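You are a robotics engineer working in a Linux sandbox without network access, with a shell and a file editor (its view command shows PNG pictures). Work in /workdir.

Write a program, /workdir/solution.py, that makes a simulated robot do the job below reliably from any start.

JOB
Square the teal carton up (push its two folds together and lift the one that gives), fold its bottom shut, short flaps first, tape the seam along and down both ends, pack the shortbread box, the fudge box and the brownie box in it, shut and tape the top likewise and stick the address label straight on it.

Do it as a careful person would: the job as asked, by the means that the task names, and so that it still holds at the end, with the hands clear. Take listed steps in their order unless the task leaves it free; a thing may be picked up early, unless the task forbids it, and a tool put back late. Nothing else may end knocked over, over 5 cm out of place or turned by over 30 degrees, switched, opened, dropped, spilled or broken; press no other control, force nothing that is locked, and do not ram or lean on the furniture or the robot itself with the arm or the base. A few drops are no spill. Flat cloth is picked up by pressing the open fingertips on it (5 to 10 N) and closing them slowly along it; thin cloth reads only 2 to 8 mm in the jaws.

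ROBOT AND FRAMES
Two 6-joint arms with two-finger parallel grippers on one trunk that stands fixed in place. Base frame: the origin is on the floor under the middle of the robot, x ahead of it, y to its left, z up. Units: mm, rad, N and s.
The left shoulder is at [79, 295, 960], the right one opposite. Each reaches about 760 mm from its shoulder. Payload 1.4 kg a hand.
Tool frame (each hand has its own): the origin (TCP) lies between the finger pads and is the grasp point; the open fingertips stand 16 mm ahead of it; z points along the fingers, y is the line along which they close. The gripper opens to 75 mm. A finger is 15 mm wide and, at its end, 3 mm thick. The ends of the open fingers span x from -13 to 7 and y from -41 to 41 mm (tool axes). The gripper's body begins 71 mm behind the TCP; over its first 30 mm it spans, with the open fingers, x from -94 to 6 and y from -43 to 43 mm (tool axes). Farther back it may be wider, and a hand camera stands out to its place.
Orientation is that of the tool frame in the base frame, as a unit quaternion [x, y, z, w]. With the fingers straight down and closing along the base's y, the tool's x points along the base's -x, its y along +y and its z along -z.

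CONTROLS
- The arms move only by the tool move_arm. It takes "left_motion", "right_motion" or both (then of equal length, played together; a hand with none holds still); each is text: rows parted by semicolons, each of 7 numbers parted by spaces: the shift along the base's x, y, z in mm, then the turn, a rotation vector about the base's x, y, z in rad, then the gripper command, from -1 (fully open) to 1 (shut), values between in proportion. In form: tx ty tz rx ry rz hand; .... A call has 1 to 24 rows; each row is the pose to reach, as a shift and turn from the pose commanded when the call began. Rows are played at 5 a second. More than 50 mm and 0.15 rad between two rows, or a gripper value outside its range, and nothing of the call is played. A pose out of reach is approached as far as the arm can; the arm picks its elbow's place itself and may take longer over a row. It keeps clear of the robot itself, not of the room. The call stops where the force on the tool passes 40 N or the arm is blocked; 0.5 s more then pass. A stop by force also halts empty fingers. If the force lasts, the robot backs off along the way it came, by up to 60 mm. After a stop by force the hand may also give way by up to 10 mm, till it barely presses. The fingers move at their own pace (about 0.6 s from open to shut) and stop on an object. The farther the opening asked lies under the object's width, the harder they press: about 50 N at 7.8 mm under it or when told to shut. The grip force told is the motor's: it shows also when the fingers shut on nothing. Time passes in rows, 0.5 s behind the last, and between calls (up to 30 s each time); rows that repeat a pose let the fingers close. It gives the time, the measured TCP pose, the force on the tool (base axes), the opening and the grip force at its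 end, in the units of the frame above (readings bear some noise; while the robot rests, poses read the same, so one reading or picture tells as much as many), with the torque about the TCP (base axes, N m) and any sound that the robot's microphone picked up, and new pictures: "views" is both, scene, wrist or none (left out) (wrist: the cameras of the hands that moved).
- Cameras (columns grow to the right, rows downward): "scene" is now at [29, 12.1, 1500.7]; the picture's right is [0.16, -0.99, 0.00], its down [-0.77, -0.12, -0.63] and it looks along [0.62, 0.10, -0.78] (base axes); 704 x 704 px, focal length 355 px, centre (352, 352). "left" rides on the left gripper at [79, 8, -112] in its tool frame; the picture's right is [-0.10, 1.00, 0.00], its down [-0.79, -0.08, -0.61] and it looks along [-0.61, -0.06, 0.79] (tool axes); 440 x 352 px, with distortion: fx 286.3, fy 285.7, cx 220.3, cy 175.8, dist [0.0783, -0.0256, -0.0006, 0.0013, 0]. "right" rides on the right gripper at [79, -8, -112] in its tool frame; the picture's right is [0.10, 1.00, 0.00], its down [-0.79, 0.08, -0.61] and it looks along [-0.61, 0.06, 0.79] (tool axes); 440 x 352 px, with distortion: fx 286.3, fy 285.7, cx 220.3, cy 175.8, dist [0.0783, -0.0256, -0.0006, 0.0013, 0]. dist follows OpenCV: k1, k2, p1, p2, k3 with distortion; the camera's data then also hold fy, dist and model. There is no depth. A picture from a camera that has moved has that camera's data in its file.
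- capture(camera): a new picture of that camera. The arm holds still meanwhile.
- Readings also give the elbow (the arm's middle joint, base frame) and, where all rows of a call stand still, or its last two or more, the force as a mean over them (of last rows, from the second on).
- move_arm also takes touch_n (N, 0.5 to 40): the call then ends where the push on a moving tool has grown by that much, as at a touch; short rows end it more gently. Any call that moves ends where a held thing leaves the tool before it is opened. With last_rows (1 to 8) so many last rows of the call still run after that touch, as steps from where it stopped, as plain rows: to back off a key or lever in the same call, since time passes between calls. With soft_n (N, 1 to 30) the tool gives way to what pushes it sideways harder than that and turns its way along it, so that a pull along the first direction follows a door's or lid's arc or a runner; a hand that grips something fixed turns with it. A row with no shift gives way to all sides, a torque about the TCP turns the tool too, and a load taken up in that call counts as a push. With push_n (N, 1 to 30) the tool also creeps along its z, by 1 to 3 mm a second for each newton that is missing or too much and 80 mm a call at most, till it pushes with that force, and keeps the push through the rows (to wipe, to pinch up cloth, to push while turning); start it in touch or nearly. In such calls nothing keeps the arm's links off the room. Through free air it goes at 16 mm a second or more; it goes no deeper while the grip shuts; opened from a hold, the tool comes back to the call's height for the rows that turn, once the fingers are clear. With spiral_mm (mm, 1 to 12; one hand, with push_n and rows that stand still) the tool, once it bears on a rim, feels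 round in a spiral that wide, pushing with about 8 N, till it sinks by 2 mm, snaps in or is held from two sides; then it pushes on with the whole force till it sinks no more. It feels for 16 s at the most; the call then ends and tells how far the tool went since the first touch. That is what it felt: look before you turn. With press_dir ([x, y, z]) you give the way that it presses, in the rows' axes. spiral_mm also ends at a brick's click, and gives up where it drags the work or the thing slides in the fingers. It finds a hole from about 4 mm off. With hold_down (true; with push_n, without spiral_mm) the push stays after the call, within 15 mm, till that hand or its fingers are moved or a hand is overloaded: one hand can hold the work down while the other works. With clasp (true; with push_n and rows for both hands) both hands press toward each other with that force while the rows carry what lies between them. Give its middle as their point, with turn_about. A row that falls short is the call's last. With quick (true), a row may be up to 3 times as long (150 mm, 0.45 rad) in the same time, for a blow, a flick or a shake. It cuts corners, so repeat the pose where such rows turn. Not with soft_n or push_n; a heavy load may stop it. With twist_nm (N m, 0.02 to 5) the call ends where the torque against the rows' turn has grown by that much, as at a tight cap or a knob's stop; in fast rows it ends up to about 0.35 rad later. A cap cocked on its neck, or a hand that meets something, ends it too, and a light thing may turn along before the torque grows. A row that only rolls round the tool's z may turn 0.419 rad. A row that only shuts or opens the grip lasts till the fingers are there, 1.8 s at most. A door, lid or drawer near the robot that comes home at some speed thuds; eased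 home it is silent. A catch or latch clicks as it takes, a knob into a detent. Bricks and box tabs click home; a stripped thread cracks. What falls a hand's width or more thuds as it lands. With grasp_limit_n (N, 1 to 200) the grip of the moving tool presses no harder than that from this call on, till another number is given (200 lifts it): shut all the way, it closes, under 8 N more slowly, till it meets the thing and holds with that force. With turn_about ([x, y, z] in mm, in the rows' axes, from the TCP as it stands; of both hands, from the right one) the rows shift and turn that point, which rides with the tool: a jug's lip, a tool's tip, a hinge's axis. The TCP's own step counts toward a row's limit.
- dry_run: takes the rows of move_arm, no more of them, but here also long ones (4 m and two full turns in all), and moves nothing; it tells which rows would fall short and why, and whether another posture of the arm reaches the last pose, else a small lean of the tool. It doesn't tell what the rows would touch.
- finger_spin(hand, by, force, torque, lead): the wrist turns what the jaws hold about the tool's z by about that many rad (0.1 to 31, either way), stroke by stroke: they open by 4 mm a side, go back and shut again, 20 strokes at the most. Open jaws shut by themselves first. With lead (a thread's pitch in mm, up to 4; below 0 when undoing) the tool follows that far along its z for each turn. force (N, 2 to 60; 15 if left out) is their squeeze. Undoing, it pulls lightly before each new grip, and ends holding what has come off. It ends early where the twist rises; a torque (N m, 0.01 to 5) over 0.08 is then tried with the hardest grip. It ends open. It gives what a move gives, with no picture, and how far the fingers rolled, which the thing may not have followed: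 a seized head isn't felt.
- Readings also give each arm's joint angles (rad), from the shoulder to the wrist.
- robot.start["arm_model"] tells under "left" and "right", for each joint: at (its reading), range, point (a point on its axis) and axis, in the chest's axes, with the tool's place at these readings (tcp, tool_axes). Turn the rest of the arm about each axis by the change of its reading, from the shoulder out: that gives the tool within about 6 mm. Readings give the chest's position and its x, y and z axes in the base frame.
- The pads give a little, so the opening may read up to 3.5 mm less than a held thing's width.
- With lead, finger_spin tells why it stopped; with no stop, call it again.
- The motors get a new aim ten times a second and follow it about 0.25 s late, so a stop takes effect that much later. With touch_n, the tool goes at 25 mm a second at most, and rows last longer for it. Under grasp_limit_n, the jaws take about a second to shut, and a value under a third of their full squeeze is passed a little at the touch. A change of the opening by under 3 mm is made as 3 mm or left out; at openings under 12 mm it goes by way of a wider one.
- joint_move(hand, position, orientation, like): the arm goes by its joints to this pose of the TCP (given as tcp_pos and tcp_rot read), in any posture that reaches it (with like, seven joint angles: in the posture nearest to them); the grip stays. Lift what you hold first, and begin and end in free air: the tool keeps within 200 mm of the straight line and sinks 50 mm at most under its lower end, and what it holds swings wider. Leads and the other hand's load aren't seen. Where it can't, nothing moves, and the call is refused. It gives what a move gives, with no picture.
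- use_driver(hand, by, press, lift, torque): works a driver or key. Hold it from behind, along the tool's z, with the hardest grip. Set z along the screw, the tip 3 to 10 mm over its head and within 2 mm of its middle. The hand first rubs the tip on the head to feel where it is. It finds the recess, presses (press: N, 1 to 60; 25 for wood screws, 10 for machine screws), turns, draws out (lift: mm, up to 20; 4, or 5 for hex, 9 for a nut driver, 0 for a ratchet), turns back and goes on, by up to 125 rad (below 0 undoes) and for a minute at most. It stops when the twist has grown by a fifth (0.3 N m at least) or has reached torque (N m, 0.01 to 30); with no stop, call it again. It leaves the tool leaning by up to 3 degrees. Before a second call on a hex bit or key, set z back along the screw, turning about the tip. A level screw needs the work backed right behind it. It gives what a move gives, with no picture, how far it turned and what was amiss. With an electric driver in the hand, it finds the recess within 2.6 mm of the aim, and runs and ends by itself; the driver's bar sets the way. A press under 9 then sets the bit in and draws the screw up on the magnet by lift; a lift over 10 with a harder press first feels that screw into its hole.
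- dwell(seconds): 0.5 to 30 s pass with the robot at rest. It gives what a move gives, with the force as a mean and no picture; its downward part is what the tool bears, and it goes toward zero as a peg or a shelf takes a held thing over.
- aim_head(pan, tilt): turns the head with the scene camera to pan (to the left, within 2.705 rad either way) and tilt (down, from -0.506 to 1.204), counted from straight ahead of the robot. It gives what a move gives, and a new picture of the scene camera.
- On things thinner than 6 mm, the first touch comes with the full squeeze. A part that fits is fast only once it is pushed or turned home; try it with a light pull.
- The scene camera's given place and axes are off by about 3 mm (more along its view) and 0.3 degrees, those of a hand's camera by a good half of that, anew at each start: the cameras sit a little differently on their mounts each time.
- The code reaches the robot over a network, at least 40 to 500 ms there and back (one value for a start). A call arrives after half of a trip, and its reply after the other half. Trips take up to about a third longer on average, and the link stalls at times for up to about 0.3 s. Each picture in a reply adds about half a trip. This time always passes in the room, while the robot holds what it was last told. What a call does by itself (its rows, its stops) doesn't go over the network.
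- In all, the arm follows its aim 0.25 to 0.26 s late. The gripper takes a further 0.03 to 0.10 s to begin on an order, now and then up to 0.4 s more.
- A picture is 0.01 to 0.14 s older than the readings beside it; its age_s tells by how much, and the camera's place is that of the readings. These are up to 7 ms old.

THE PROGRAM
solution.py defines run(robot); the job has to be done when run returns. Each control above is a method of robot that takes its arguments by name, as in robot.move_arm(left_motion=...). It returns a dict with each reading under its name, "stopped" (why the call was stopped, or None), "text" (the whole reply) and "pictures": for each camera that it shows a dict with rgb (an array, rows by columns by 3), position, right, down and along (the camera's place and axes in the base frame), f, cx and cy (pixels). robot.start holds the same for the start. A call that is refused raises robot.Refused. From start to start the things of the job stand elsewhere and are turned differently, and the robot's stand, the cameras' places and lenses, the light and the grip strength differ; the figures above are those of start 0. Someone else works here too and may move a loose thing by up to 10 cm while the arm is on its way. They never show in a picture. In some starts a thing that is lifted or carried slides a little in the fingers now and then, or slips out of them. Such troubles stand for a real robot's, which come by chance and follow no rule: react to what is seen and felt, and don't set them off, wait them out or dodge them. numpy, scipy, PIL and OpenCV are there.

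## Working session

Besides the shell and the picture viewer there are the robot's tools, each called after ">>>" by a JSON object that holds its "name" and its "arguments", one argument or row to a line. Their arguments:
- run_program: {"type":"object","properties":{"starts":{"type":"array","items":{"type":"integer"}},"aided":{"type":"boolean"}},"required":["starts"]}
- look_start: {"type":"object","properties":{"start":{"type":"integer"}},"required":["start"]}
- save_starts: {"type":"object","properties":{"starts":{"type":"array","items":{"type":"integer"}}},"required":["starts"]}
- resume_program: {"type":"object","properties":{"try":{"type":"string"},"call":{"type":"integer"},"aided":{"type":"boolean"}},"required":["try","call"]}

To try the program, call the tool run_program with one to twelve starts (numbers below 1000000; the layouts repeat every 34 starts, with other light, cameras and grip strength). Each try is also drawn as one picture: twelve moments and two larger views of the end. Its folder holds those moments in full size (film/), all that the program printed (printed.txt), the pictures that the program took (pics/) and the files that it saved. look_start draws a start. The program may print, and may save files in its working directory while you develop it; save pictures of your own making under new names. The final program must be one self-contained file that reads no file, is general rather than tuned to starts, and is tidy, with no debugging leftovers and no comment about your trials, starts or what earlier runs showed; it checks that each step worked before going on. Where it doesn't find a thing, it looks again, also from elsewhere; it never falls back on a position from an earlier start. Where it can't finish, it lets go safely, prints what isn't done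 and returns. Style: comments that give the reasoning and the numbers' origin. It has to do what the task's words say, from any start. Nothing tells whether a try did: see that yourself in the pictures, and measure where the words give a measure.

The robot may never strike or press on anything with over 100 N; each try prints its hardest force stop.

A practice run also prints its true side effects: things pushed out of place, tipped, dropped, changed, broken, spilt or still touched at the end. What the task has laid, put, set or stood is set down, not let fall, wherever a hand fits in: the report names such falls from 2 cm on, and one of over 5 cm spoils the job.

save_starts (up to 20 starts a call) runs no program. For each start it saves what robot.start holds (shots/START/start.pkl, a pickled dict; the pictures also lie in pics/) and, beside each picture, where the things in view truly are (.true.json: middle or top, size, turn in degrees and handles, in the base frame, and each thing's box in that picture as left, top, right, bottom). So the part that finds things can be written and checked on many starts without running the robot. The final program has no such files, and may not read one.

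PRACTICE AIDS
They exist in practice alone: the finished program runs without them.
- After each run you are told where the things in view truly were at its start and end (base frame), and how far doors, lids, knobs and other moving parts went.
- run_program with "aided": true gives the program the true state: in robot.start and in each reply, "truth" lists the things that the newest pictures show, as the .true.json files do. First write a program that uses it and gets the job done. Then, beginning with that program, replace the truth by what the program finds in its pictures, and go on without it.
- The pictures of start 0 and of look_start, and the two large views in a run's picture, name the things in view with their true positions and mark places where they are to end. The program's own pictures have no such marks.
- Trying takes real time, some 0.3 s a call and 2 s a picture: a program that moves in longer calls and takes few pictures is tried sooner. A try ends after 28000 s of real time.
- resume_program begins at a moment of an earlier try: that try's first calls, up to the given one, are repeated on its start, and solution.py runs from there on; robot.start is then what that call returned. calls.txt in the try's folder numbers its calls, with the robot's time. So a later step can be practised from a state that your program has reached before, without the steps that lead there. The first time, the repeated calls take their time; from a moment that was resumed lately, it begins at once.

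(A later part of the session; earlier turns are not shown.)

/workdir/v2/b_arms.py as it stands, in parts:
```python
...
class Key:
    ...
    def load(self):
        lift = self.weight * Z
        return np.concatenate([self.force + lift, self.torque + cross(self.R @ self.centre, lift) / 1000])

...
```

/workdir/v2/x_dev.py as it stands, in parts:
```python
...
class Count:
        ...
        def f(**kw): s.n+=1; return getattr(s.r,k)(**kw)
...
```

>>> {"name": "resume_program", "arguments": {
  "try": "072_start24",
  "call": 427,
  "aided": true
}}

```text
start 24: the program ran to its end; ended at 961 s after 28 calls; force stops 0; side effects: none; picture: runs/073_start24/film.png
truly, at the start (base frame, mm): teal carton middle [475.0, -55.0, 742.0], turned -90.0 degrees; shortbread box middle [335.0, 226.0, 759.0], turned 105.0 degrees; teal carton inside top [430.0, -55.0, 818.0], turned -90.0 degrees; fudge box middle [483.0, 241.0, 756.0], turned 157.0 degrees; brownie box middle [641.0, -105.0, 758.0], turned -86.0 degrees; address label middle [593.0, 195.0, 815.0], turned -90.0 degrees; teal carton back bottom flap middle [386.0, -205.0, 751.0], turned to 0.0 degrees (shut 90.0, open 0.0); teal carton front bottom flap middle [386.0, -55.0, 742.0], turned to 0.0 degrees (shut 90.0, open 0.0); teal carton left bottom flap middle [390.0, -25.0, 748.0], turned to 0.0 degrees (shut 90.0, open 0.0); teal carton back wall middle [475.0, -205.0, 751.0], turned to 178.0 degrees (shut 90.0, open 0.0); swirl lollipop middle [448.0, 408.0, 779.0], turned -90.0 degrees; peppermint stick middle [401.0, 408.0, 772.0], turned 0.0 degrees; teal carton left wall middle [475.0, -25.0, 748.0], turned to 2.0 degrees (shut 90.0, open 0.0); teal carton back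 top flap middle [564.0, -205.0, 751.0], turned to 0.0 degrees (shut 90.0, open 0.0); green-dotted tree biscuit middle [555.0, 386.0, 783.0], turned 0.0 degrees; label feeder middle [631.0, 195.0, 777.0], turned -90.0 degrees
truly, at the end (base frame, mm): teal carton middle [394.0, -211.0, 792.0], turned 125.0 degrees; fudge box middle [417.0, -147.0, 763.0], turned -55.0 degrees; address label middle [416.0, -192.0, 846.0], turned -144.0 degrees; teal carton right top flap middle [418.0, -111.0, 839.0], turned to 90.0 degrees (shut 90.0, open 0.0); teal carton front top flap middle [425.0, -189.0, 843.0], turned to 90.2 degrees (shut 90.0, open 0.0); teal carton right wall middle [396.0, -79.0, 792.0], turned to 90.1 degrees (shut 90.0, open 0.0); teal carton back top flap middle [489.0, -145.0, 843.0], turned to 90.3 degrees (shut 90.0, open 0.0); teal carton left top flap middle [497.0, -223.0, 839.0], turned to 90.0 degrees (shut 90.0, open 0.0); teal carton front bottom flap middle [425.0, -189.0, 742.0], turned to 90.0 degrees (shut 90.0, open 0.0); teal carton back wall middle [520.0, -123.0, 792.0], turned to 89.9 degrees (shut 90.0, open 0.0); teal carton left wall middle [518.0, -254.0, 792.0], turned to 90.1 degrees (shut 90.0, open 0.0); red tape gun middle [514.0, -435.0, 769.0], turned 2.0 degrees; carton leaflet middle [789.0, -80.0, 873.0], turned -90.0 degrees
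truly, parts that move: teal carton back bottom flap turns from 90 (shut) to 0 (open) degrees: 0 at the start, 0 to 0 on the way, 0 at the end; teal carton front bottom flap turns from 90 (shut) to 0 (open) degrees: 0 at the start, 0 to 90 on the way, 90 at the end; teal carton left bottom flap turns from 90 (shut) to 0 (open) degrees: 0 at the start, 0 to 0 on the way, 0 at the end; teal carton back wall turns from 90 (shut) to 0 (open) degrees: 178 at the start, 89.9 to 178 on the way, 89.9 at the end; teal carton left wall turns from 90 (shut) to 0 (open) degrees: 2 at the start, 2 to 90.1 on the way, 90.1 at the end; teal carton back top flap turns from 90 (shut) to 0 (open) degrees: 0 at the start, 0 to 90.3 on the way, 90.3 at the end; teal carton front top flap turns from 90 (shut) to 0 (open) degrees: 90.3 at the start, 90.2 to 90.3 on the way, 90.2 at the end; teal carton left top flap turns from 90 (shut) to 0 (open) degrees: 90 at the start, 90 to 90 on the way, 90 at the end
off L e2,-2,-1 f-3.9,1.0,1.1 0.2  ('-251,276,30', -89.0, 31, [853.0, 897.0])
-54.916789753097675
over L e-1,-1,3 f0.1,0.0,-0.3 0.2  ('6,-46,56', -144.0, 35, [874.0, 926.0])
(61, 52) L e0,-2,-1 f-0.4,1.1,0.7 0.2  ('7,-46,32', -144.0, 38, [851.0, 904.0])
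(62, 44) L e-1,-1,-1 f-0.2,0.7,0.5 0.2  ('5,-47,26', -144.0, 35, [845.0, 896.0])
(68, 35) L e0,-1,-1 f-0.4,1.1,0.7 0.2  ('3,-48,22', -144.0, 28, [845.0, 887.0])
(73, 24) L e-1,-1,-1 f-0.3,1.0,0.6 0.2  ('-1,-48,16', -144.0, 19, [845.0, 876.0])
(77, 12) L e0,-3,0 f-0.3,1.1,0.5 0.2  ('-1,-48,10', -144.0, 7, [845.0, 866.0])
(78, 5) L e1,-3,3 f-0.4,1.2,0.2 0.2  ('-2,-48,8', -144.0, 2, [845.0, 861.0])
MARK laid 446
open L e1,-2,-1 f-0.1,0.5,0.1 10.2  ('-3,-48,6', -144.0, 5, [845.0, 855.0])
back L e1,-1,-3 f-0.7,1.4,1.0 10.2  ('-3,-48,2', -144.0, 1, [845.0, 847.0])
up L e1,0,-3 f-0.5,0.9,0.5 10.2  ('-3,-48,2', -144.0, 1, [845.0, 847.0])
MARK free 454
```

```bash
cd /workdir && python3 - <<'E'
import cv2,glob,numpy as np
l=[cv2.imread(f) for f in sorted(glob.glob('runs/073_start24/pics/*_left.png'))[-4:]]
fs=sorted(glob.glob('runs/073_start24/pics/*_scene.png'))
s=[cv2.resize(cv2.imread(f)[340:516,330:550],None,fx=2,fy=2,interpolation=cv2.INTER_CUBIC) for f in (fs[-5],fs[-2])]
cv2.imwrite('tmp/s.png',np.vstack([np.hstack(l[:3]),np.hstack(l[3:]+s)]))
E
```

```text
(no output)
```

View /workdir/tmp/s.png

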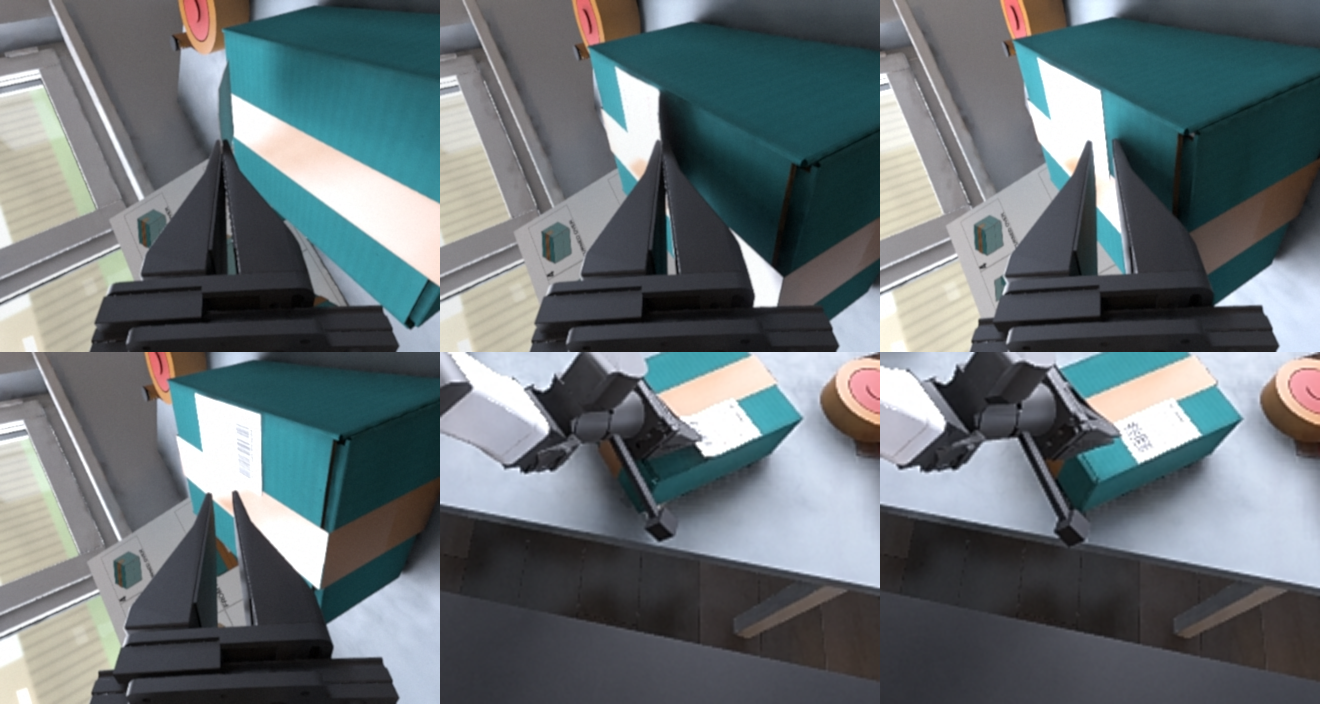

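```bash
cd /workdir && ls -ld --time-style=+%T runs/06[89]* runs/07* | awk '{print $6,$7}' && ls -l --time-style=+%T runs/070_start24/{calls.txt,printed.txt,mark_bent.pkl} runs/070_start24/pics | awk '{print $6,$7}' | sed -n '1,8p' && cat tmp/pnplib.py | cut -c1-220 && cat start0/pics/000_left.json | tr -d ' \n' | cut -c1-600; ls shots | wc -l
```

```text
23:20:12 runs/068_start24
23:24:13 runs/069_start24
23:33:45 runs/070_start24
23:40:08 runs/071_start24
23:42:09 runs/072_start24
23:44:46 runs/073_start24
00:00:00 runs/070_start24/calls.txt
23:28:00 runs/070_start24/mark_bent.pkl
23:33:24 runs/070_start24/printed.txt
 
 
 
00:00:00 332_scene.json
00:00:00 332_scene.png
exec(open('src/base.py').read()); exec(open('tmp/vis.py').read())
from scipy.optimize import least_squares
from scipy.ndimage import map_coordinates
def teal(rgb):
    f=cv2.GaussianBlur(rgb.astype('float32'),(0,0),0.7)
    return (np.minimum(f[...,1],f[...,2])-f[...,0]-0.5*abs(f[...,1]-f[...,2]))/(f.sum(2)+40)
def flat_quads(C,yaw):
    a=A(np.cos(yaw),np.sin(yaw),0); b=np.cross(Z,a); Q=[]
    def q(a0,a1,z0,z1,hw,b0=None):
        for dz in (-1.5,1.5):
            Q.append([C+a*u+b*v+Z*(z+dz-C[2]) for u,v,z in ((a0,-hw,z0),(a1,-hw,z1),(a1,hw,z1),(a0,hw,z0))])
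    q(-105,105,741.7,741.7,50.5);q(-103,103,741.7,741.7,125.5)
    q(105,255,741.7,747,47);q(108,252,741.7,747,122)
    q(-105,45,745.5,751,47);q(-102,42,745.5,751,122)
    q(45,255,751,751,50.5);q(47,253,751,751,125.5)
    return np.array(Q)
def adj(c,x):
    R=rv(x[:3]); d=dict(c)
    for k in('right','down','along'): d[k]=R@A(c[k])
    d['position']=A(c['position'])+x[3:]; return d
def edges(c,Q,t,gray,rng):
    H,W=t.shape; M=np.zeros((H*2,W*2),'uint8')
    uv=proj(c,Q)
    for q in Q:
        e=np.concatenate([np.linspace(q[i],q[(i+1)%4],6,endpoint=False) for i in range(4)])
        cv2.fillPoly(M,[np.round((proj(c,e)*2-0.5)*16).astype('int32')],1,shift=4)
    P=[];N=[];O=[]
    for q,u in zip(Q,uv):
        for i in range(4):
            n=max(2,int(np.linalg.norm(u[i]-u[(i+1)%4])/6)); s=(np.arange(n)+.5)/n
            p=q[i]+s[:,None]*(q[(i+1)%4]-q[i]); a=proj(c,p); d=proj(c,p+unit(q[(i+1)%4]-q[i]))-a; d/=np.linalg.norm(d,axis=1)[:,None]
            nn=np.c_[d[:,1],-d[:,0]]; nn*=np.sign(((a-u.mean(0))*nn).sum(1))[:,None]
            ok=(a[:,0]>4)&(a[:,0]<W-4)&(a[:,1]>4)&(a[:,1]<H-4)
            p,a,nn=p[ok],a[ok],nn[ok]
            o=((a+nn*0.9)*2).astype(int); ok=M[o[:,1],o[:,0]]==0
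            P+=list(p[ok]);N+=list(nn[ok]);O+=list(a[ok])
    P,N,O=map(np.array,(P,N,O)); s=np.arange(-rng,rng+.1,.5)
    g=O[:,None]+s[None,:,None]*N[:,None]-0.5
    v=map_coordinates(t,[g[...,1],g[...,0]],order=1,mode='nearest'); G=map_coordinates(gray,[g[...,1],g[...,0]],order=1,mode='nearest')
    d=v[:,:-6]-v[:,6:]; k=d.argmax(1); r=np.arange(len(k))
    dg=G[:,2:]-G[:,:-2]
    ok=(d[r,k]>0.07)&(G[r,np.minimum(k+9,len(s)-1)]>G[r,k]*1.1)
    off=[]
    for i,kk in zip(r,k):
        w=np.clip(dg[i,kk:kk+6],0,None)**2; off.append((w*s[kk+1:kk+7][:len(w)]).sum()/(w.sum()+1e-9))
    return P[ok],N[ok],(O+np.array(off)[:,None]*N)[ok]
out={}
{"position":[249.3,228.2,1067.7],"right":[0.0969,0.9953,0.006],"down":[0.7793,-0.0796,0.6216],"along":[0.6192,-0.0554,-0.7834],"f":286.3,"cx":220.3,"cy":175.8,"fy":285.7,"dist":[0.0783,-0.0256,-0.0006,0.0013,0],"model":"radial","age_s":0.045}
34
```

```bash
cd /workdir && python3 - <<'E'
import pickle,numpy as np
L=pickle.load(open('tmp/layouts.pkl','rb'))
for n in range(34):
    T=L[n]; f=lambda k: '%s/%d'%(','.join('%d'%x for x in T[k]['centre'][:2]),T[k]['yaw']) if k in T else '-'
    print(n,f('carton leaflet'),f('biscuit holder'),f('label feeder'),end=' | ')
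print(sorted({k for T in L.values() for k in T if not k.startswith('teal')}))
for k in ('biscuit holder','carton leaflet','gingerbread roof'): print([T[k] for T in L.values() if k in T][0])
s=pickle.load(open('shots/24/start.pkl','rb')); print({k:(v if k!='rgb' else v.shape) for k,v in s['pictures']['left'].items()}); print([k for k in s])
E
```

```text
0 - 560,408/-90 - | 1 - - - | 2 - - 554,234/-89 | 3 - 410,258/-90 - | 4 - - - | 5 - 560,258/-90 - | 6 - 510,308/-90 - | 7 - 510,258/-90 - | 8 - 560,308/-90 - | 9 - - 531,145/-90 | 10 - 510,308/-90 - | 11 - 410,408/-90 - | 12 - 560,258/-90 - | 13 - - - | 14 - - - | 15 - - - | 16 - - - | 17 - - 568,104/-99 | 18 - 460,358/-90 - | 19 - 510,408/-90 - | 20 - - - | 21 - - - | 22 - - - | 23 - - - | 24 - - 631,195/-90 | 25 - - - | 26 - - - | 27 - - - | 28 - - 555,86/-84 | 29 - - 534,167/-98 | 30 - - - | 31 - 510,258/-90 - | 32 - - - | 33 - - 526,248/-89 | ['address label', 'biscuit holder', 'brownie box', 'fudge box', 'gingerbread roof', 'green-dotted tree biscuit', 'grooved board', 'label feeder', 'peppermint stick', 'red tape gun', 'red-dotted tree biscuit', 'shortbread box', 'swirl lollipop']
{'name': 'biscuit holder', 'centre': [560.0, 408.0, 755.0], 'size': [190.0, 260.0, 31.0], 'yaw': -90.0, 'tilt': 0, 'foot_top_z': [740.0, 771.0], 'box': [288, 101, 448, 262]}Traceback (most recent call last):
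  File "<stdin>", line 7, in <module>
IndexError: list index out of range
```

```bash
cd /workdir; ls; wc v2/*.py; cat tmp/mk2.sh; ls runs | tail -5
```

```text
__pycache__
pics
runs
shots
solution.py
src
start0
tmp
v2
  195  1186  7244 v2/a_geo.py
  317  2009 15138 v2/b_arms.py
   78   451  3191 v2/c_things.py
  294  2265 14741 v2/e_steps.py
   82   597  3677 v2/f_tape.py
  110   879  5802 v2/g_pack.py
    5    21   364 v2/r1.py
   17    52  1021 v2/r2.py
    6    16   299 v2/r3.py
   11    35   829 v2/r4.py
   20    71  1648 v2/r5.py
   12    49   873 v2/r6.py
   12    44   857 v2/r7.py
   20    76  1404 v2/r8.py
   15    55  1365 v2/r9.py
   83   345  4350 v2/x_dev.py
  130   488  9929 v2/y1.py
   90   420  7613 v2/y2.py
 1497  9059 80345 total
#!/bin/bash
# mk2.sh [-m markfile] parts...
cd /workdir; M=""; if [ "$1" = "-m" ]; then M=$2; shift 2; fi
cat v2/[a-h]_*.py v2/x_dev.py $(for f in "$@"; do echo v2/$f.py; done) > solution.py
if [ -n "$M" ]; then python3 -c "print('MARK=%r'%open('$M','rb').read())" >> solution.py; fi
069_start24
070_start24
071_start24
072_start24
073_start24
```

```bash
cd /workdir; cat v2/a_geo.py v2/b_arms.py v2/c_things.py
```

```text
"""Make up, pack, tape and label the teal carton with two arms.

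Units are mm, rad, N and s in the robot's base frame. A hand's pose is the
point midway between its fingertips together with its tool axes.
"""
import time

import cv2
import numpy as np
from scipy.optimize import least_squares
from scipy.spatial.distance import cdist
from scipy.spatial.transform import Rotation

X, Y, Z = np.eye(3)
ZERO = np.zeros(3)
rad = np.radians
HANDS = ('left', 'right')
SIDE = {'left': 1, 'right': -1}
TABLE = 740.0  # height of the table top


class Trouble(Exception):
    """A step did not come out as it should."""


# ---------------------------------------------------------------- geometry

def vec(*v):
    return np.array(v if len(v) > 1 else v[0], float)


def norm(v):
    return np.linalg.norm(v, axis=-1)


def unit(v):
    return np.asarray(v, float) / norm(v)[..., None]


def cross(u, v):
    return vec(u[1] * v[2] - u[2] * v[1], u[2] * v[0] - u[0] * v[2], u[0] * v[1] - u[1] * v[0])


def wrap(angle, period=2 * np.pi):
    return (angle + period / 2) % period - period / 2


def spin(axis, angle):
    """Rotation matrices about the x (0), y (1) or z (2) axis; angle may be an array."""
    R = np.zeros(np.shape(angle) + (3, 3))
    i, j = (axis + 1) % 3, (axis + 2) % 3
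    R[..., axis, axis] = 1
    R[..., i, i] = R[..., j, j] = np.cos(angle)
    R[..., j, i] = np.sin(angle)
    R[..., i, j] = -np.sin(angle)
    return R


def from_vector(v):
    return Rotation.from_rotvec(v).as_matrix()


def to_vector(R):
    return Rotation.from_matrix(R).as_rotvec()


def axes(z, x=None, y=None):
    """Axes with the given z, and x or y as near as may be to the given one."""
    z = unit(z)
    y = unit(cross(z, x) if y is None else y - (y @ z) * z)
    return np.column_stack([cross(y, z), y, z])


def heading(azimuth, dip=0.0):
    return vec(np.cos(azimuth) * np.cos(dip), np.sin(azimuth) * np.cos(dip), -np.sin(dip))


def azimuth(v):
    return np.arctan2(v[1], v[0])


class Block:
    """A box in space: middle, axes (columns) and full size."""

    def __init__(self, middle, R, size):
        self.middle, self.R, self.size = vec(middle), R, vec(size)

    def distance(self, points):
        d = abs((points - self.middle) @ self.R) - self.size / 2
        return norm(np.maximum(d, 0)) + np.minimum(d.max(-1), 0)

    def at(self, *local):
        return self.middle + self.R @ vec(local)

    def corners(self):
        signs = vec([[i, j, k] for i in (-1, 1) for j in (-1, 1) for k in (-1, 1)])
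        return self.middle + (signs * self.size / 2) @ self.R.T

    def placed(self, origin, R):
        return Block(origin + R @ self.middle, R @ self.R, self.size)


# -------------------------------------------------------------- kinematics
# Link lengths and ranges are those of robot.start["arm_model"]. The six angles
# used here are shoulder yaw, shoulder pitch, elbow, wrist pitch, wrist yaw, roll.

RANGE = vec([[-2.58, 3.01], [-1.535, 2.059], [0.035, 3.054], [-1.535, 1.535], [-1.535, 1.535], [-2.059, 2.059]])
UPPER, FORE = 264.0, np.hypot(245, 60)
TOOL = vec([[0, 0, 1], [0, 1, 0], [-1, 0, 0]])  # tool axes in the last link's
TIP = vec(44, 0, 182.3)  # fingertips from the wrist, in tool axes
AHEAD = 16.0  # fingertips ahead of the TCP


def shoulder(hand):
    return vec(60, 300 * SIDE[hand], 960)


def links(hand, q):
    """Origin and axes of the upper arm, forearm, pitch link and tool for joint angles q."""
    q = np.asarray(q)
    R = spin(2, q[..., 0])
    top = shoulder(hand) + 20 * R[..., 0]
    R1 = R @ spin(1, q[..., 1])
    elbow = top + UPPER * R1[..., 2]
    R2 = R1 @ spin(1, q[..., 2] - np.pi / 2)
    pitch = elbow + R2 @ vec(245, 0, 60)
    R3 = R2 @ spin(1, q[..., 3])
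    wrist = pitch + 74 * R3[..., 0]
    T = R3 @ spin(2, q[..., 4]) @ spin(0, q[..., 5]) @ TOOL
    return (top, R1), (elbow, R2), (pitch, R3), (wrist + T @ TIP, T)


def forward(hand, q):
    return links(hand, q)[3]


def inverse(hand, p, R):
    """Joint angles for poses, and how far (rad) each pose keeps from the nearest limit."""
    w = p - R @ TIP - shoulder(hand)
    yaw = np.arctan2(w[..., 1], w[..., 0])
    M = spin(2, -yaw) @ R
    wrist_yaw = np.arcsin(np.clip(M[..., 1, 2], -1, 1))
    pitch = np.arctan2(-M[..., 2, 2], M[..., 0, 2])
    out = np.hypot(w[..., 0], w[..., 1]) - 20 - 74 * np.cos(pitch)
    up = w[..., 2] + 74 * np.sin(pitch)
    d = np.maximum(np.hypot(out, up), 1)
    lift = np.arctan2(out, up) - np.arccos(np.clip((UPPER ** 2 + d * d - FORE ** 2) / (2 * UPPER * d), -1, 1))
    slope = np.arctan2(UPPER * np.cos(lift) - up, out - UPPER * np.sin(lift)) + np.arctan2(60, 245)
    M = spin(2, -wrist_yaw) @ spin(1, -pitch) @ M
    roll = np.arctan2(M[..., 2, 1], M[..., 1, 1])
    q = np.stack([yaw, lift, wrap(slope - lift) + np.pi / 2, wrap(pitch - slope), wrist_yaw, roll], -1)
    room = np.minimum(q - RANGE[:, 0], RANGE[:, 1] - q).min(-1)
    return q, np.minimum(room, (UPPER + FORE - 2 - d) / 60)


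def jacobian(hand, q):
    """Fingertip motion (m, rad) for each radian of each joint."""
    (top, R1), (elbow, _), (pitch, R3), (tip, T) = links(hand, q)
    wrist = tip - T @ TIP
    axis = np.stack([Z + 0 * tip] + [R1[..., 1]] * 3 + [R3[..., 2], T[..., 2]], -2)
    through = np.stack([shoulder(hand) + 0 * tip, top, elbow, pitch, wrist, wrist], -2)
    return np.concatenate([np.cross(axis, (tip[..., None, :] - through) / 1000), axis], -1)


def hand_shape():
    """Balls that cover the shut hand (tool axes, from the fingertips): x, y, z, radius, jaw."""
    balls = []
    # The finger is a wedge: upright on the camera's side, sloping on the other, thickening upward.
    for back, x0 in ((0, -8), (10, -15), (22, -25), (38, -40), (58, -62), (70, -92)):
        for x in np.linspace(x0, 6, 2 + int((6 - x0) / 25)):
            balls += [(x, s * (3 + back * 0.29), -back, 0, s) for s in (-1, 1)]
    balls += [(x, y, -86, 12, 0) for x in np.linspace(-87, -3, 6) for y in (-34, -12, 12, 34) if x in (-87, -3) or abs(y) > 30]
    balls += [(-44, 0, z, 32, 0) for z in (-120, -150, -182)]
    balls += [(x, 0, -132, 8, 0) for x in (0, 20, 40, 60)] + [(85, y, -134, 17, 0) for y in (-8, 8)]  # camera
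    return vec(balls)


HAND_BALLS = hand_shape()
FORE_BALLS = vec([[245, 0, 60, 50], [185, 0, 60, 42], [125, 0, 55, 42], [65, 0, 40, 48], [0, 0, 10, 58]])
PITCH_BALLS = vec([[81, 0, 72, 33], [51, 0, 70, 32], [74, 0, 45, 32], [66, 0, 2, 33], [24, 0, 30, 33]])
RADII = np.r_[HAND_BALLS[:, 3], FORE_BALLS[:, 3], PITCH_BALLS[:, 3]]
# How far each ball lies from the fingertips: the first centimetres are meant to touch the work.
BEHIND = np.r_[-HAND_BALLS[:, 2], np.full(10, 200.0)]


def arm_balls(hand, q, width):
    """Centres of the balls that cover hand, wrist and forearm, for rows of joint angles."""
    _, (elbow, R2), (pitch, R3), (tip, T) = links(hand, q)
    local = HAND_BALLS[:, :3] + np.multiply.outer(np.multiply.outer(width / 2, HAND_BALLS[:, 4]), Y)
    parts = (tip, T, local), (elbow, R2, FORE_BALLS[:, :3]), (pitch, R3, PITCH_BALLS[:, :3])
    return np.concatenate([p[:, None] + b @ R.transpose(0, 2, 1) for p, R, b in parts], 1)


def arm_gap(left, right):
    return min((cdist(a, b) - RADII - RADII[:, None]).min() for a, b in zip(left, right))


# ------------------------------------------------------------------ motion
# The joints are springs with dry friction. Both were measured from the readings:
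# a row is commanded beyond its aim by the friction's lag and by the deflection
# that makes the wanted force, so forces need no sensor.

STIFFNESS = vec(80, 80, 80, 10, 10, 10)  # N m / rad
LAG = vec(4.5, 13, 10, 11, 9, 8) / 1000  # rad


class Key:
    """A pose to pass, the jaws' opening there, and the force (N) and torque (N m) to exert.

    weight (N) is what the hand carries besides, at centre in the tool's axes.
    """

    weight, centre = 0.0, ZERO

    def __init__(self, p, R, width=0.0, force=ZERO, torque=ZERO, weight=0.0, centre=ZERO):
        self.p, self.R, self.width = vec(p), R, float(width)
        self.force, self.torque, self.weight, self.centre = vec(force), vec(torque), weight, centre

    def load(self):
        lift = self.weight * Z
        return np.concatenate([self.force + lift, self.torque + cross(self.R @ self.centre, lift) / 1000])

    def but(self, shift=ZERO, **changes):
        return Key(**{**vars(self), 'p': self.p + shift, **changes})

    def towards(self, other, part):
        mix = {k: v + (getattr(other, k) - v) * part for k, v in vars(self).items() if k != 'R'}
        return Key(R=from_vector(to_vector(other.R @ self.R.T) * part) @ self.R, **mix)


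def solve(hand, keys):
    """Joint angles at the keys, those to command for the keys' forces, and the room left to the limits."""
    q, room = inverse(hand, vec([k.p for k in keys]), vec([k.R for k in keys]))
    load = vec([k.load() for k in keys])
    if not load.any():
        return q, q, room
    aim = q + (jacobian(hand, q) @ load[..., None])[..., 0] / STIFFNESS
    # The elbow must not be commanded through the stretched posture, at 0.24 rad.
    limit = np.minimum(np.minimum(aim - RANGE[:, 0], RANGE[:, 1] - aim).min(-1), aim[:, 2] - 0.35)
    return q, aim, np.minimum(room, limit)


class Arms:
    """Both arms, moved in true poses: the readings are corrected by the joints' zero errors."""

    def __init__(self, robot):
        self.robot = robot
        self.reading = dict(robot.start)
        self.zero = {h: np.zeros(6) for h in HANDS}
        self.bias = {h: np.zeros(6) for h in HANDS}
        self.commanded, self.goal, self.drift = {}, {}, {}
        for hand in HANDS:
            self.restart(hand, self.opening(hand))

    def restart(self, hand, width):
        """Take the measured pose as the commanded one, as the robot does after a stop."""
        R = Rotation.from_quat(self.reading[hand + '_tcp_rot']).as_matrix()
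        self.commanded[hand] = vec(self.reading[hand + '_tcp_pos']), R
        self.goal[hand] = Key(*self.pose(hand), width)
        self.drift[hand] = np.zeros(6)

    def note(self, reply):
        self.reading.update(reply)
        return reply

    def read_joints(self, hand):
        j, s = self.reading[hand + '_joint angles'], SIDE[hand]
        return vec(-s * j[0], j[1], j[3], j[4], s * (j[5] - np.pi / 2), -s * j[6])

    def joints(self, hand):
        return self.read_joints(hand) + self.zero[hand]

    def pose(self, hand):
        return forward(hand, self.joints(hand))

    def opening(self, hand):
        return self.reading[hand + '_grip_width']

    def push(self, hand):
        """The force at the fingertips, from how far the joints are sprung; the wrist's tell it best."""
        q, aim, _ = solve(hand, [self.goal[hand]])
        torque = STIFFNESS * (aim[0] - self.joints(hand))
        doubt = STIFFNESS * LAG
        return np.linalg.lstsq(jacobian(hand, q[0])[:, :3] / doubt[:, None], torque / doubt, rcond=None)[0]

    def wait(self, seconds):
        self.note(self.robot.dwell(seconds=seconds))

    def rows(self, hand, keys):
        """TCP poses to command for the keys, and which way each joint's friction then acts."""
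        q, aim, room = solve(hand, [self.goal[hand]] + keys)
        if room[1:].min() < min(room[0], 0) - 0.02:
            raise Trouble('a pose is out of the %s arm\'s reach' % hand)
        drift = [self.drift[hand]]
        for change in np.diff(q, axis=0):
            drift.append(np.clip(drift[-1] + change / 0.003, -1, 1))
        aim = aim[1:] - self.zero[hand] + self.bias[hand] + vec(drift[1:]) * LAG
        p, R = forward(hand, np.clip(aim, RANGE[:, 0] + 0.01, RANGE[:, 1] - 0.01))
        return p - AHEAD * R[..., 2], R, drift[1:]

    def move(self, step=35.0, options=None, **paths):
        """Take one or both hands through their keys, in step with each other, at most step mm a row."""
        paths = {h: [p] if isinstance(p, Key) else list(p) for h, p in paths.items()}
        count = max(map(len, paths.values()))
        paths = {h: [self.goal[h]] + p + p[-1:] * (count - len(p)) for h, p in paths.items()}
        pieces = np.ones(count)
        for keys in paths.values():
            for i, (a, b) in enumerate(zip(keys, keys[1:])):
                pieces[i] = max(pieces[i], norm(b.p - a.p) / step, norm(to_vector(b.R @ a.R.T)) * 300 / step,
                                norm(b.force - a.force) / 2.5, abs(b.width - a.width) / 20)
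        paths = {h: [a.towards(b, (j + 1) / n) for a, b, n in zip(keys, keys[1:], np.ceil(pieces - 1e-6))
                     for j in range(int(n))] for h, keys in paths.items()}
        rows = {h: list(zip(*self.rows(h, keys), keys)) for h, keys in paths.items()}
        self.keep_within_limits(rows)
        for first in range(0, len(next(iter(rows.values()))), 24):
            self.play({h: r[first:first + 24] for h, r in rows.items()}, options or {})

    def keep_within_limits(self, rows):
        """Halve the rows that would pass move_arm's 50 mm or 0.15 rad."""
        i = 0
        while i < len(next(iter(rows.values()))):
            before = {h: r[i - 1][:2] if i else self.commanded[h] for h, r in rows.items()}
            steps = {h: (r[i][0] - before[h][0], to_vector(r[i][1] @ before[h][1].T)) for h, r in rows.items()}
            if all(norm(shift) < 49 and norm(turn) < 0.148 for shift, turn in steps.values()):
                i += 1
                continue
            for h, (shift, turn) in steps.items():
                rows[h].insert(i, (before[h][0] + shift / 2, from_vector(turn / 2) @ before[h][1]) + rows[h][i][2:])

    def play(self, rows, options):
        motion = {}
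        for hand, part in rows.items():
            p0, R0 = self.commanded[hand]
            lines = [(*(p - p0), *to_vector(R @ R0.T), np.clip(1 - k.width / 37.5, -1, 1)) for p, R, _, k in part]
            motion[hand + '_motion'] = ';'.join(' '.join('%.4f' % v for v in line) for line in lines)
        reply = self.note(self.robot.move_arm(**motion, **options))
        why = reply['stopped'] or ' '.join(line for line in reply['text'].splitlines() if 'out of reach' in line)
        for hand, part in rows.items():
            p, R, self.drift[hand], self.goal[hand] = part[-1]
            self.commanded[hand] = p, R
            if why:
                self.restart(hand, part[-1][3].width)
        if why:
            raise Trouble(why)

    def jaws(self, hand, width, **options):
        """Open or shut one hand where it is, and give the fingers time to arrive."""
        self.move(options=options, **{hand: [self.goal[hand].but(width=width)] * 3})

    def settle(self, *hands):
        """In free air, take out what the joints still miss of their goal."""
        for hand in hands:
            miss = solve(hand, [self.goal[hand]])[0][0] - self.joints(hand)
            self.bias[hand] = np.clip(self.bias[hand] + 0.7 * miss, -0.03, 0.03)


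# ---------------------------------------------------------------- planning

# The robot's column, plate and shoulders, as large as dry_run shows it to take them, less 8 mm.
BODY = [Block((0, 0, 1200), np.eye(3), (110, 110, 700)), Block((0, 0, 849), np.eye(3), (340, 960, 30))] + [
    Block(shoulder(hand), np.eye(3), (120, 110, 200)) for hand in HANDS]


def clearance(balls, blocks, spare=0.0):
    """Least gap between the arm and the blocks, sparing the first mm of the fingers."""
    keep = BEHIND >= spare
    return min([(b.distance(balls[..., keep, :]) - RADII[keep]).min() for b in blocks], default=99.0)


def rate(paths, blocks, work=None, spare=20.0, table=True):
    """Margins (mm) of hands' paths: to joint limits (100 mm a rad), things, the work and each other.

    work(i) gives the blocks that are being handled, as they stand at key i.
    """
    margins, aimed = [], []
    for hand, keys in paths.items():
        q, aim, room = solve(hand, keys)
        width = vec([k.width for k in keys])
        balls = arm_balls(hand, q, width)
        margins += [100 * room.min(), clearance(balls, blocks + BODY)]
        if table:
            margins.append((balls[..., 2] - RADII - TABLE)[:, BEHIND >= spare].min() + 10)
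        if work:
            margins.append(min(clearance(b, work(i), spare) for i, b in enumerate(balls)) + 10)
        # The robot keeps its arms apart by their commanded poses, not by the true ones.
        aimed.append((balls, balls if aim is q else arm_balls(hand, aim, width)))
        # It takes an arm for blocked that stays some 120 mm behind its command.
        margins.append(125 - norm(aimed[-1][1] - balls)[:, 0].max())
    if len(aimed) == 2:
        margins.append(min(arm_gap(a, b) for a, b in zip(*aimed)) - 15)
    return vec(margins)


def merit(margins):
    """A soft minimum, so that every narrow margin counts and none beyond some 40 mm does."""
    return -8 * np.logaddexp.reduce(-np.append(margins, 45) / 8)


def best(margins_of, first, low, high, rounds=250):
    """The numbers within bounds that give the widest margins, by a random climb from a first guess."""
    rng = np.random.default_rng(0)
    low, high = vec(low), vec(high)
    x = np.clip(vec(first), low, high)
    top = merit(margins_of(x))
    for i in range(rounds):
        if top > 33:
            break
        width = (high - low) * 0.35 * 0.15 ** (i / rounds) * (rng.random(len(x)) < max(0.4, 1.5 / len(x)))
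        trial = np.clip(x + width * rng.standard_normal(len(x)), low, high)
        value = merit(margins_of(trial)) if width.any() else top
        if value > top:
            x, top = trial, value
    return x, margins_of(x)


def best_of(margins_of, choices, rounds=80, tried=3):
    """The best of several ways, each given as (way, first guess, low, high); the most promising are refined."""
    choices = sorted(choices, key=lambda choice: -merit(margins_of(choice[0], vec(choice[1]))))
    found = []
    for way, *bounds in choices[:tried]:
        found.append((way, *best(lambda v: margins_of(way, v), *bounds, rounds)))
        if merit(found[-1][2]) > 25:
            break
    return max(found, key=lambda plan: merit(plan[2]))


def route(hand, start, goal, blocks, held=None, other=None):
    """Joint angles along a clear way from one key to another, or None.

    held are balls (tool axes: x, y, z, radius) of what the hand carries, other the balls of the other arm.
    """
    (q0, q1), _, _ = solve(hand, [start, goal])
    radii = RADII if held is None else np.r_[RADII, held[:, 3]]

    def gaps(q):
        balls = arm_balls(hand, q, np.full(len(q), max(start.width, goal.width)))
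        if held is not None:
            p, R = forward(hand, q)
            balls = np.concatenate([balls, p[:, None] + held[:, :3] @ R.transpose(0, 2, 1)], 1)
        d = [balls[..., 2] - TABLE] + [b.distance(balls) for b in blocks + BODY]
        if other is not None:
            d.append((cdist(balls.reshape(-1, 3), other) - RADII).min(1).reshape(len(q), -1) - 15)
        return (np.min(d, 0) - radii).min(1), balls

    def through(vias):
        stops = [q0] + vias + [q1]
        counts = [2 + int(abs((b - a) * (550, 550, 400, 300, 250, 200)).max() / 25) for a, b in zip(stops, stops[1:])]
        q = np.vstack([q0] + [np.linspace(a, b, n)[1:] for a, b, n in zip(stops, stops[1:], counts)])
        gap, balls = gaps(q)
        gone = np.r_[0, np.cumsum(norm(np.diff(balls, axis=0)).max(1))]
        # Near its two ends the way may be as narrow as they are.
        needed = np.minimum(30, np.minimum(gap[0] + 0.15 * gone, gap[-1] + 0.15 * (gone[-1] - gone)) - 3)
        return (gap - needed).min(), q, gone

    def near(key, shift):
        q, room = inverse(hand, key.p + shift, key.R)
        return [q] if room > 0.03 else []

    rng = np.random.default_rng(1)
    tries = [[]] + [near(start, h * Z) + near(goal, h * Z) for h in (60, 130)]
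    tries += [near(start, -h * start.R[:, 2]) + near(goal, -h * goal.R[:, 2]) for h in (50, 100)]
    found = None
    for i in range(160):
        if i < len(tries):
            vias = tries[i]
        else:
            ends = [near(k, rng.normal(0, 35, 3) + rng.uniform(0, 90) * Z - rng.uniform(0, 70) * k.R[:, 2]) for k in (start, goal)]
            middle = (q0 + q1) / 2 + rng.normal(0, 0.25, 6) - rng.uniform(0, 0.6) * vec(0, 1, 0, 0, 0, 0)
            middle = np.clip(middle, RANGE[:, 0] + 0.1, RANGE[:, 1] - 0.1)
            middle[2] = max(middle[2], 0.6)
            vias = ends[0] + [middle] * (rng.random() < 0.6) + ends[1]
        way = through(vias)
        if found is None or way[0] > found[0]:
            found = way
        if found[0] >= 0:
            break
    return found[1:] if found[0] > -12 else None


def travel(arms, blocks, held=None, step=42.0, **goals):
    """Take hands through free air to their goals: together where they keep apart, else one by one."""
    held = held or {}

    def balls(hand, key):
        return arm_balls(hand, solve(hand, [key])[0], vec([key.width]))[0]

    def keys(hand, way, count=None):
        q, gone = way
        count = count or 1 + int(gone[-1] / step)
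        parts = np.arange(1, count + 1) / count
        p, R = forward(hand, np.column_stack([np.interp(parts * gone[-1], gone, j) for j in q.T]))
        return [arms.goal[hand].towards(goals[hand], f).but(p=a, R=b) for f, a, b in zip(parts, p, R)]

    if len(goals) == 2:
        ways = {h: route(h, arms.goal[h], goals[h], blocks, held.get(h)) for h in HANDS}
        if all(ways.values()) and not held:
            count = 1 + int(max(w[1][-1] for w in ways.values()) / step)
            paths = {h: keys(h, ways[h], count) for h in HANDS}
            gap = [arm_gap(*([balls(h, paths[h][i])] for h in HANDS)) for i in range(count)]
            if min(gap) > min(40, gap[0] - 3, gap[-1] - 3):
                return arms.move(step=49, **paths)
    for order in (list(goals), list(goals)[::-1])[:len(goals)]:
        now, ways = dict(arms.goal), {}
        for hand in order:
            other = HANDS[hand == 'left']
            ways[hand] = route(hand, now[hand], goals[hand], blocks, held.get(hand), balls(other, now[other]))
            now[hand] = goals[hand]
        if all(ways.values()) and (len(goals) == 1 or arm_gap([balls(order[0], goals[order[0]])], [balls(order[1], arms.goal[order[1]])]) > 15):
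            for hand in order:
                arms.move(step=49, **{hand: keys(hand, ways[hand])})
            return None
    raise Trouble('no clear way for the arm')


# ------------------------------------------------------------------ things

LONG, SHORT, CARD, FLAP = 210.0, 150.0, 3.5, 75.0  # the carton's inside, its card and its flaps
RIM = {'long': 50.5, 'short': 47.0}  # the flaps' creases, from the middle of the walls
WALLS = ('front', 'left', 'back', 'right')
BOTTOM, TOP = -1, 1


class Carton:
    """The carton as twelve panels.

    Its own axes are x along the front wall, y toward its top and z toward the back wall; the origin
    is the middle of the front wall's inner face. shear is the angle between front and left wall (near
    zero when flat), flaps[end, wall] how far a flap is folded in. It rests on the table after so many
    quarter turns about x: lying, bottom up, lying on its back wall, upright.
    """

    def __init__(self, x, y, yaw, turns=0, shear=rad(2), flaps=None):
        self.x, self.y, self.yaw, self.turns, self.shear = x, y, yaw, turns, shear
        self.flaps = dict(flaps or {(end, wall): 0.0 for end in (BOTTOM, TOP) for wall in WALLS})

    def but(self, **changes):
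        return Carton(**{**vars(self), **changes})

    @property
    def R(self):
        return spin(2, self.yaw) @ spin(0, -self.turns * np.pi / 2)

    @property
    def origin(self):
        height = (CARD, RIM['long'] + FLAP, CARD + SHORT * np.sin(self.shear), RIM['long'] + CARD / 2)[self.turns]
        return vec(self.x, self.y, TABLE + height)

    @property
    def rise(self):
        """From the front wall to the back wall, in the carton's own axes."""
        return SHORT * vec(np.cos(self.shear), 0, np.sin(self.shear))

    @property
    def middle(self):
        return self.at(*self.rise / 2)

    def at(self, *local):
        return self.origin + self.R @ vec(local)

    def moved_to(self, middle):
        x, y = vec(self.x, self.y) + middle[:2] - self.middle[:2]
        return self.but(x=x, y=y)

    def own_panels(self):
        up = self.rise / SHORT
        side = cross(up, Y)
        walls = {'front': (ZERO, -Z), 'back': (self.rise, Z),
                 'left': (self.rise / 2 - LONG / 2 * X, side), 'right': (self.rise / 2 + LONG / 2 * X, -side)}
        panels = {}
        for wall, (inner, out) in walls.items():
            width, rim = (LONG, RIM['long']) if wall in ('front', 'back') else (SHORT, RIM['short'])
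            middle = inner + out * CARD / 2
            panels[wall] = Block(middle, axes(out, y=Y), (width, 2 * rim, CARD))
            for end in (BOTTOM, TOP):
                c, s = np.cos(self.flaps[end, wall]), np.sin(self.flaps[end, wall])
                along = end * c * Y - s * out
                R = axes(c * out + end * s * Y, y=along)
                panels[end, wall] = Block(middle + end * rim * Y + along * FLAP / 2, R, (width - 4, FLAP, CARD))
        return panels

    def panels(self):
        origin, R = self.origin, self.R
        return {name: b.placed(origin, R) for name, b in self.own_panels().items()}

    def blocks(self):
        return list(self.panels().values())

    def body(self):
        """The walls and what they enclose, as one block."""
        return Block(self.middle, self.R, (LONG + 2 * CARD, 2 * RIM['long'] + CARD, SHORT + 2 * CARD))
```

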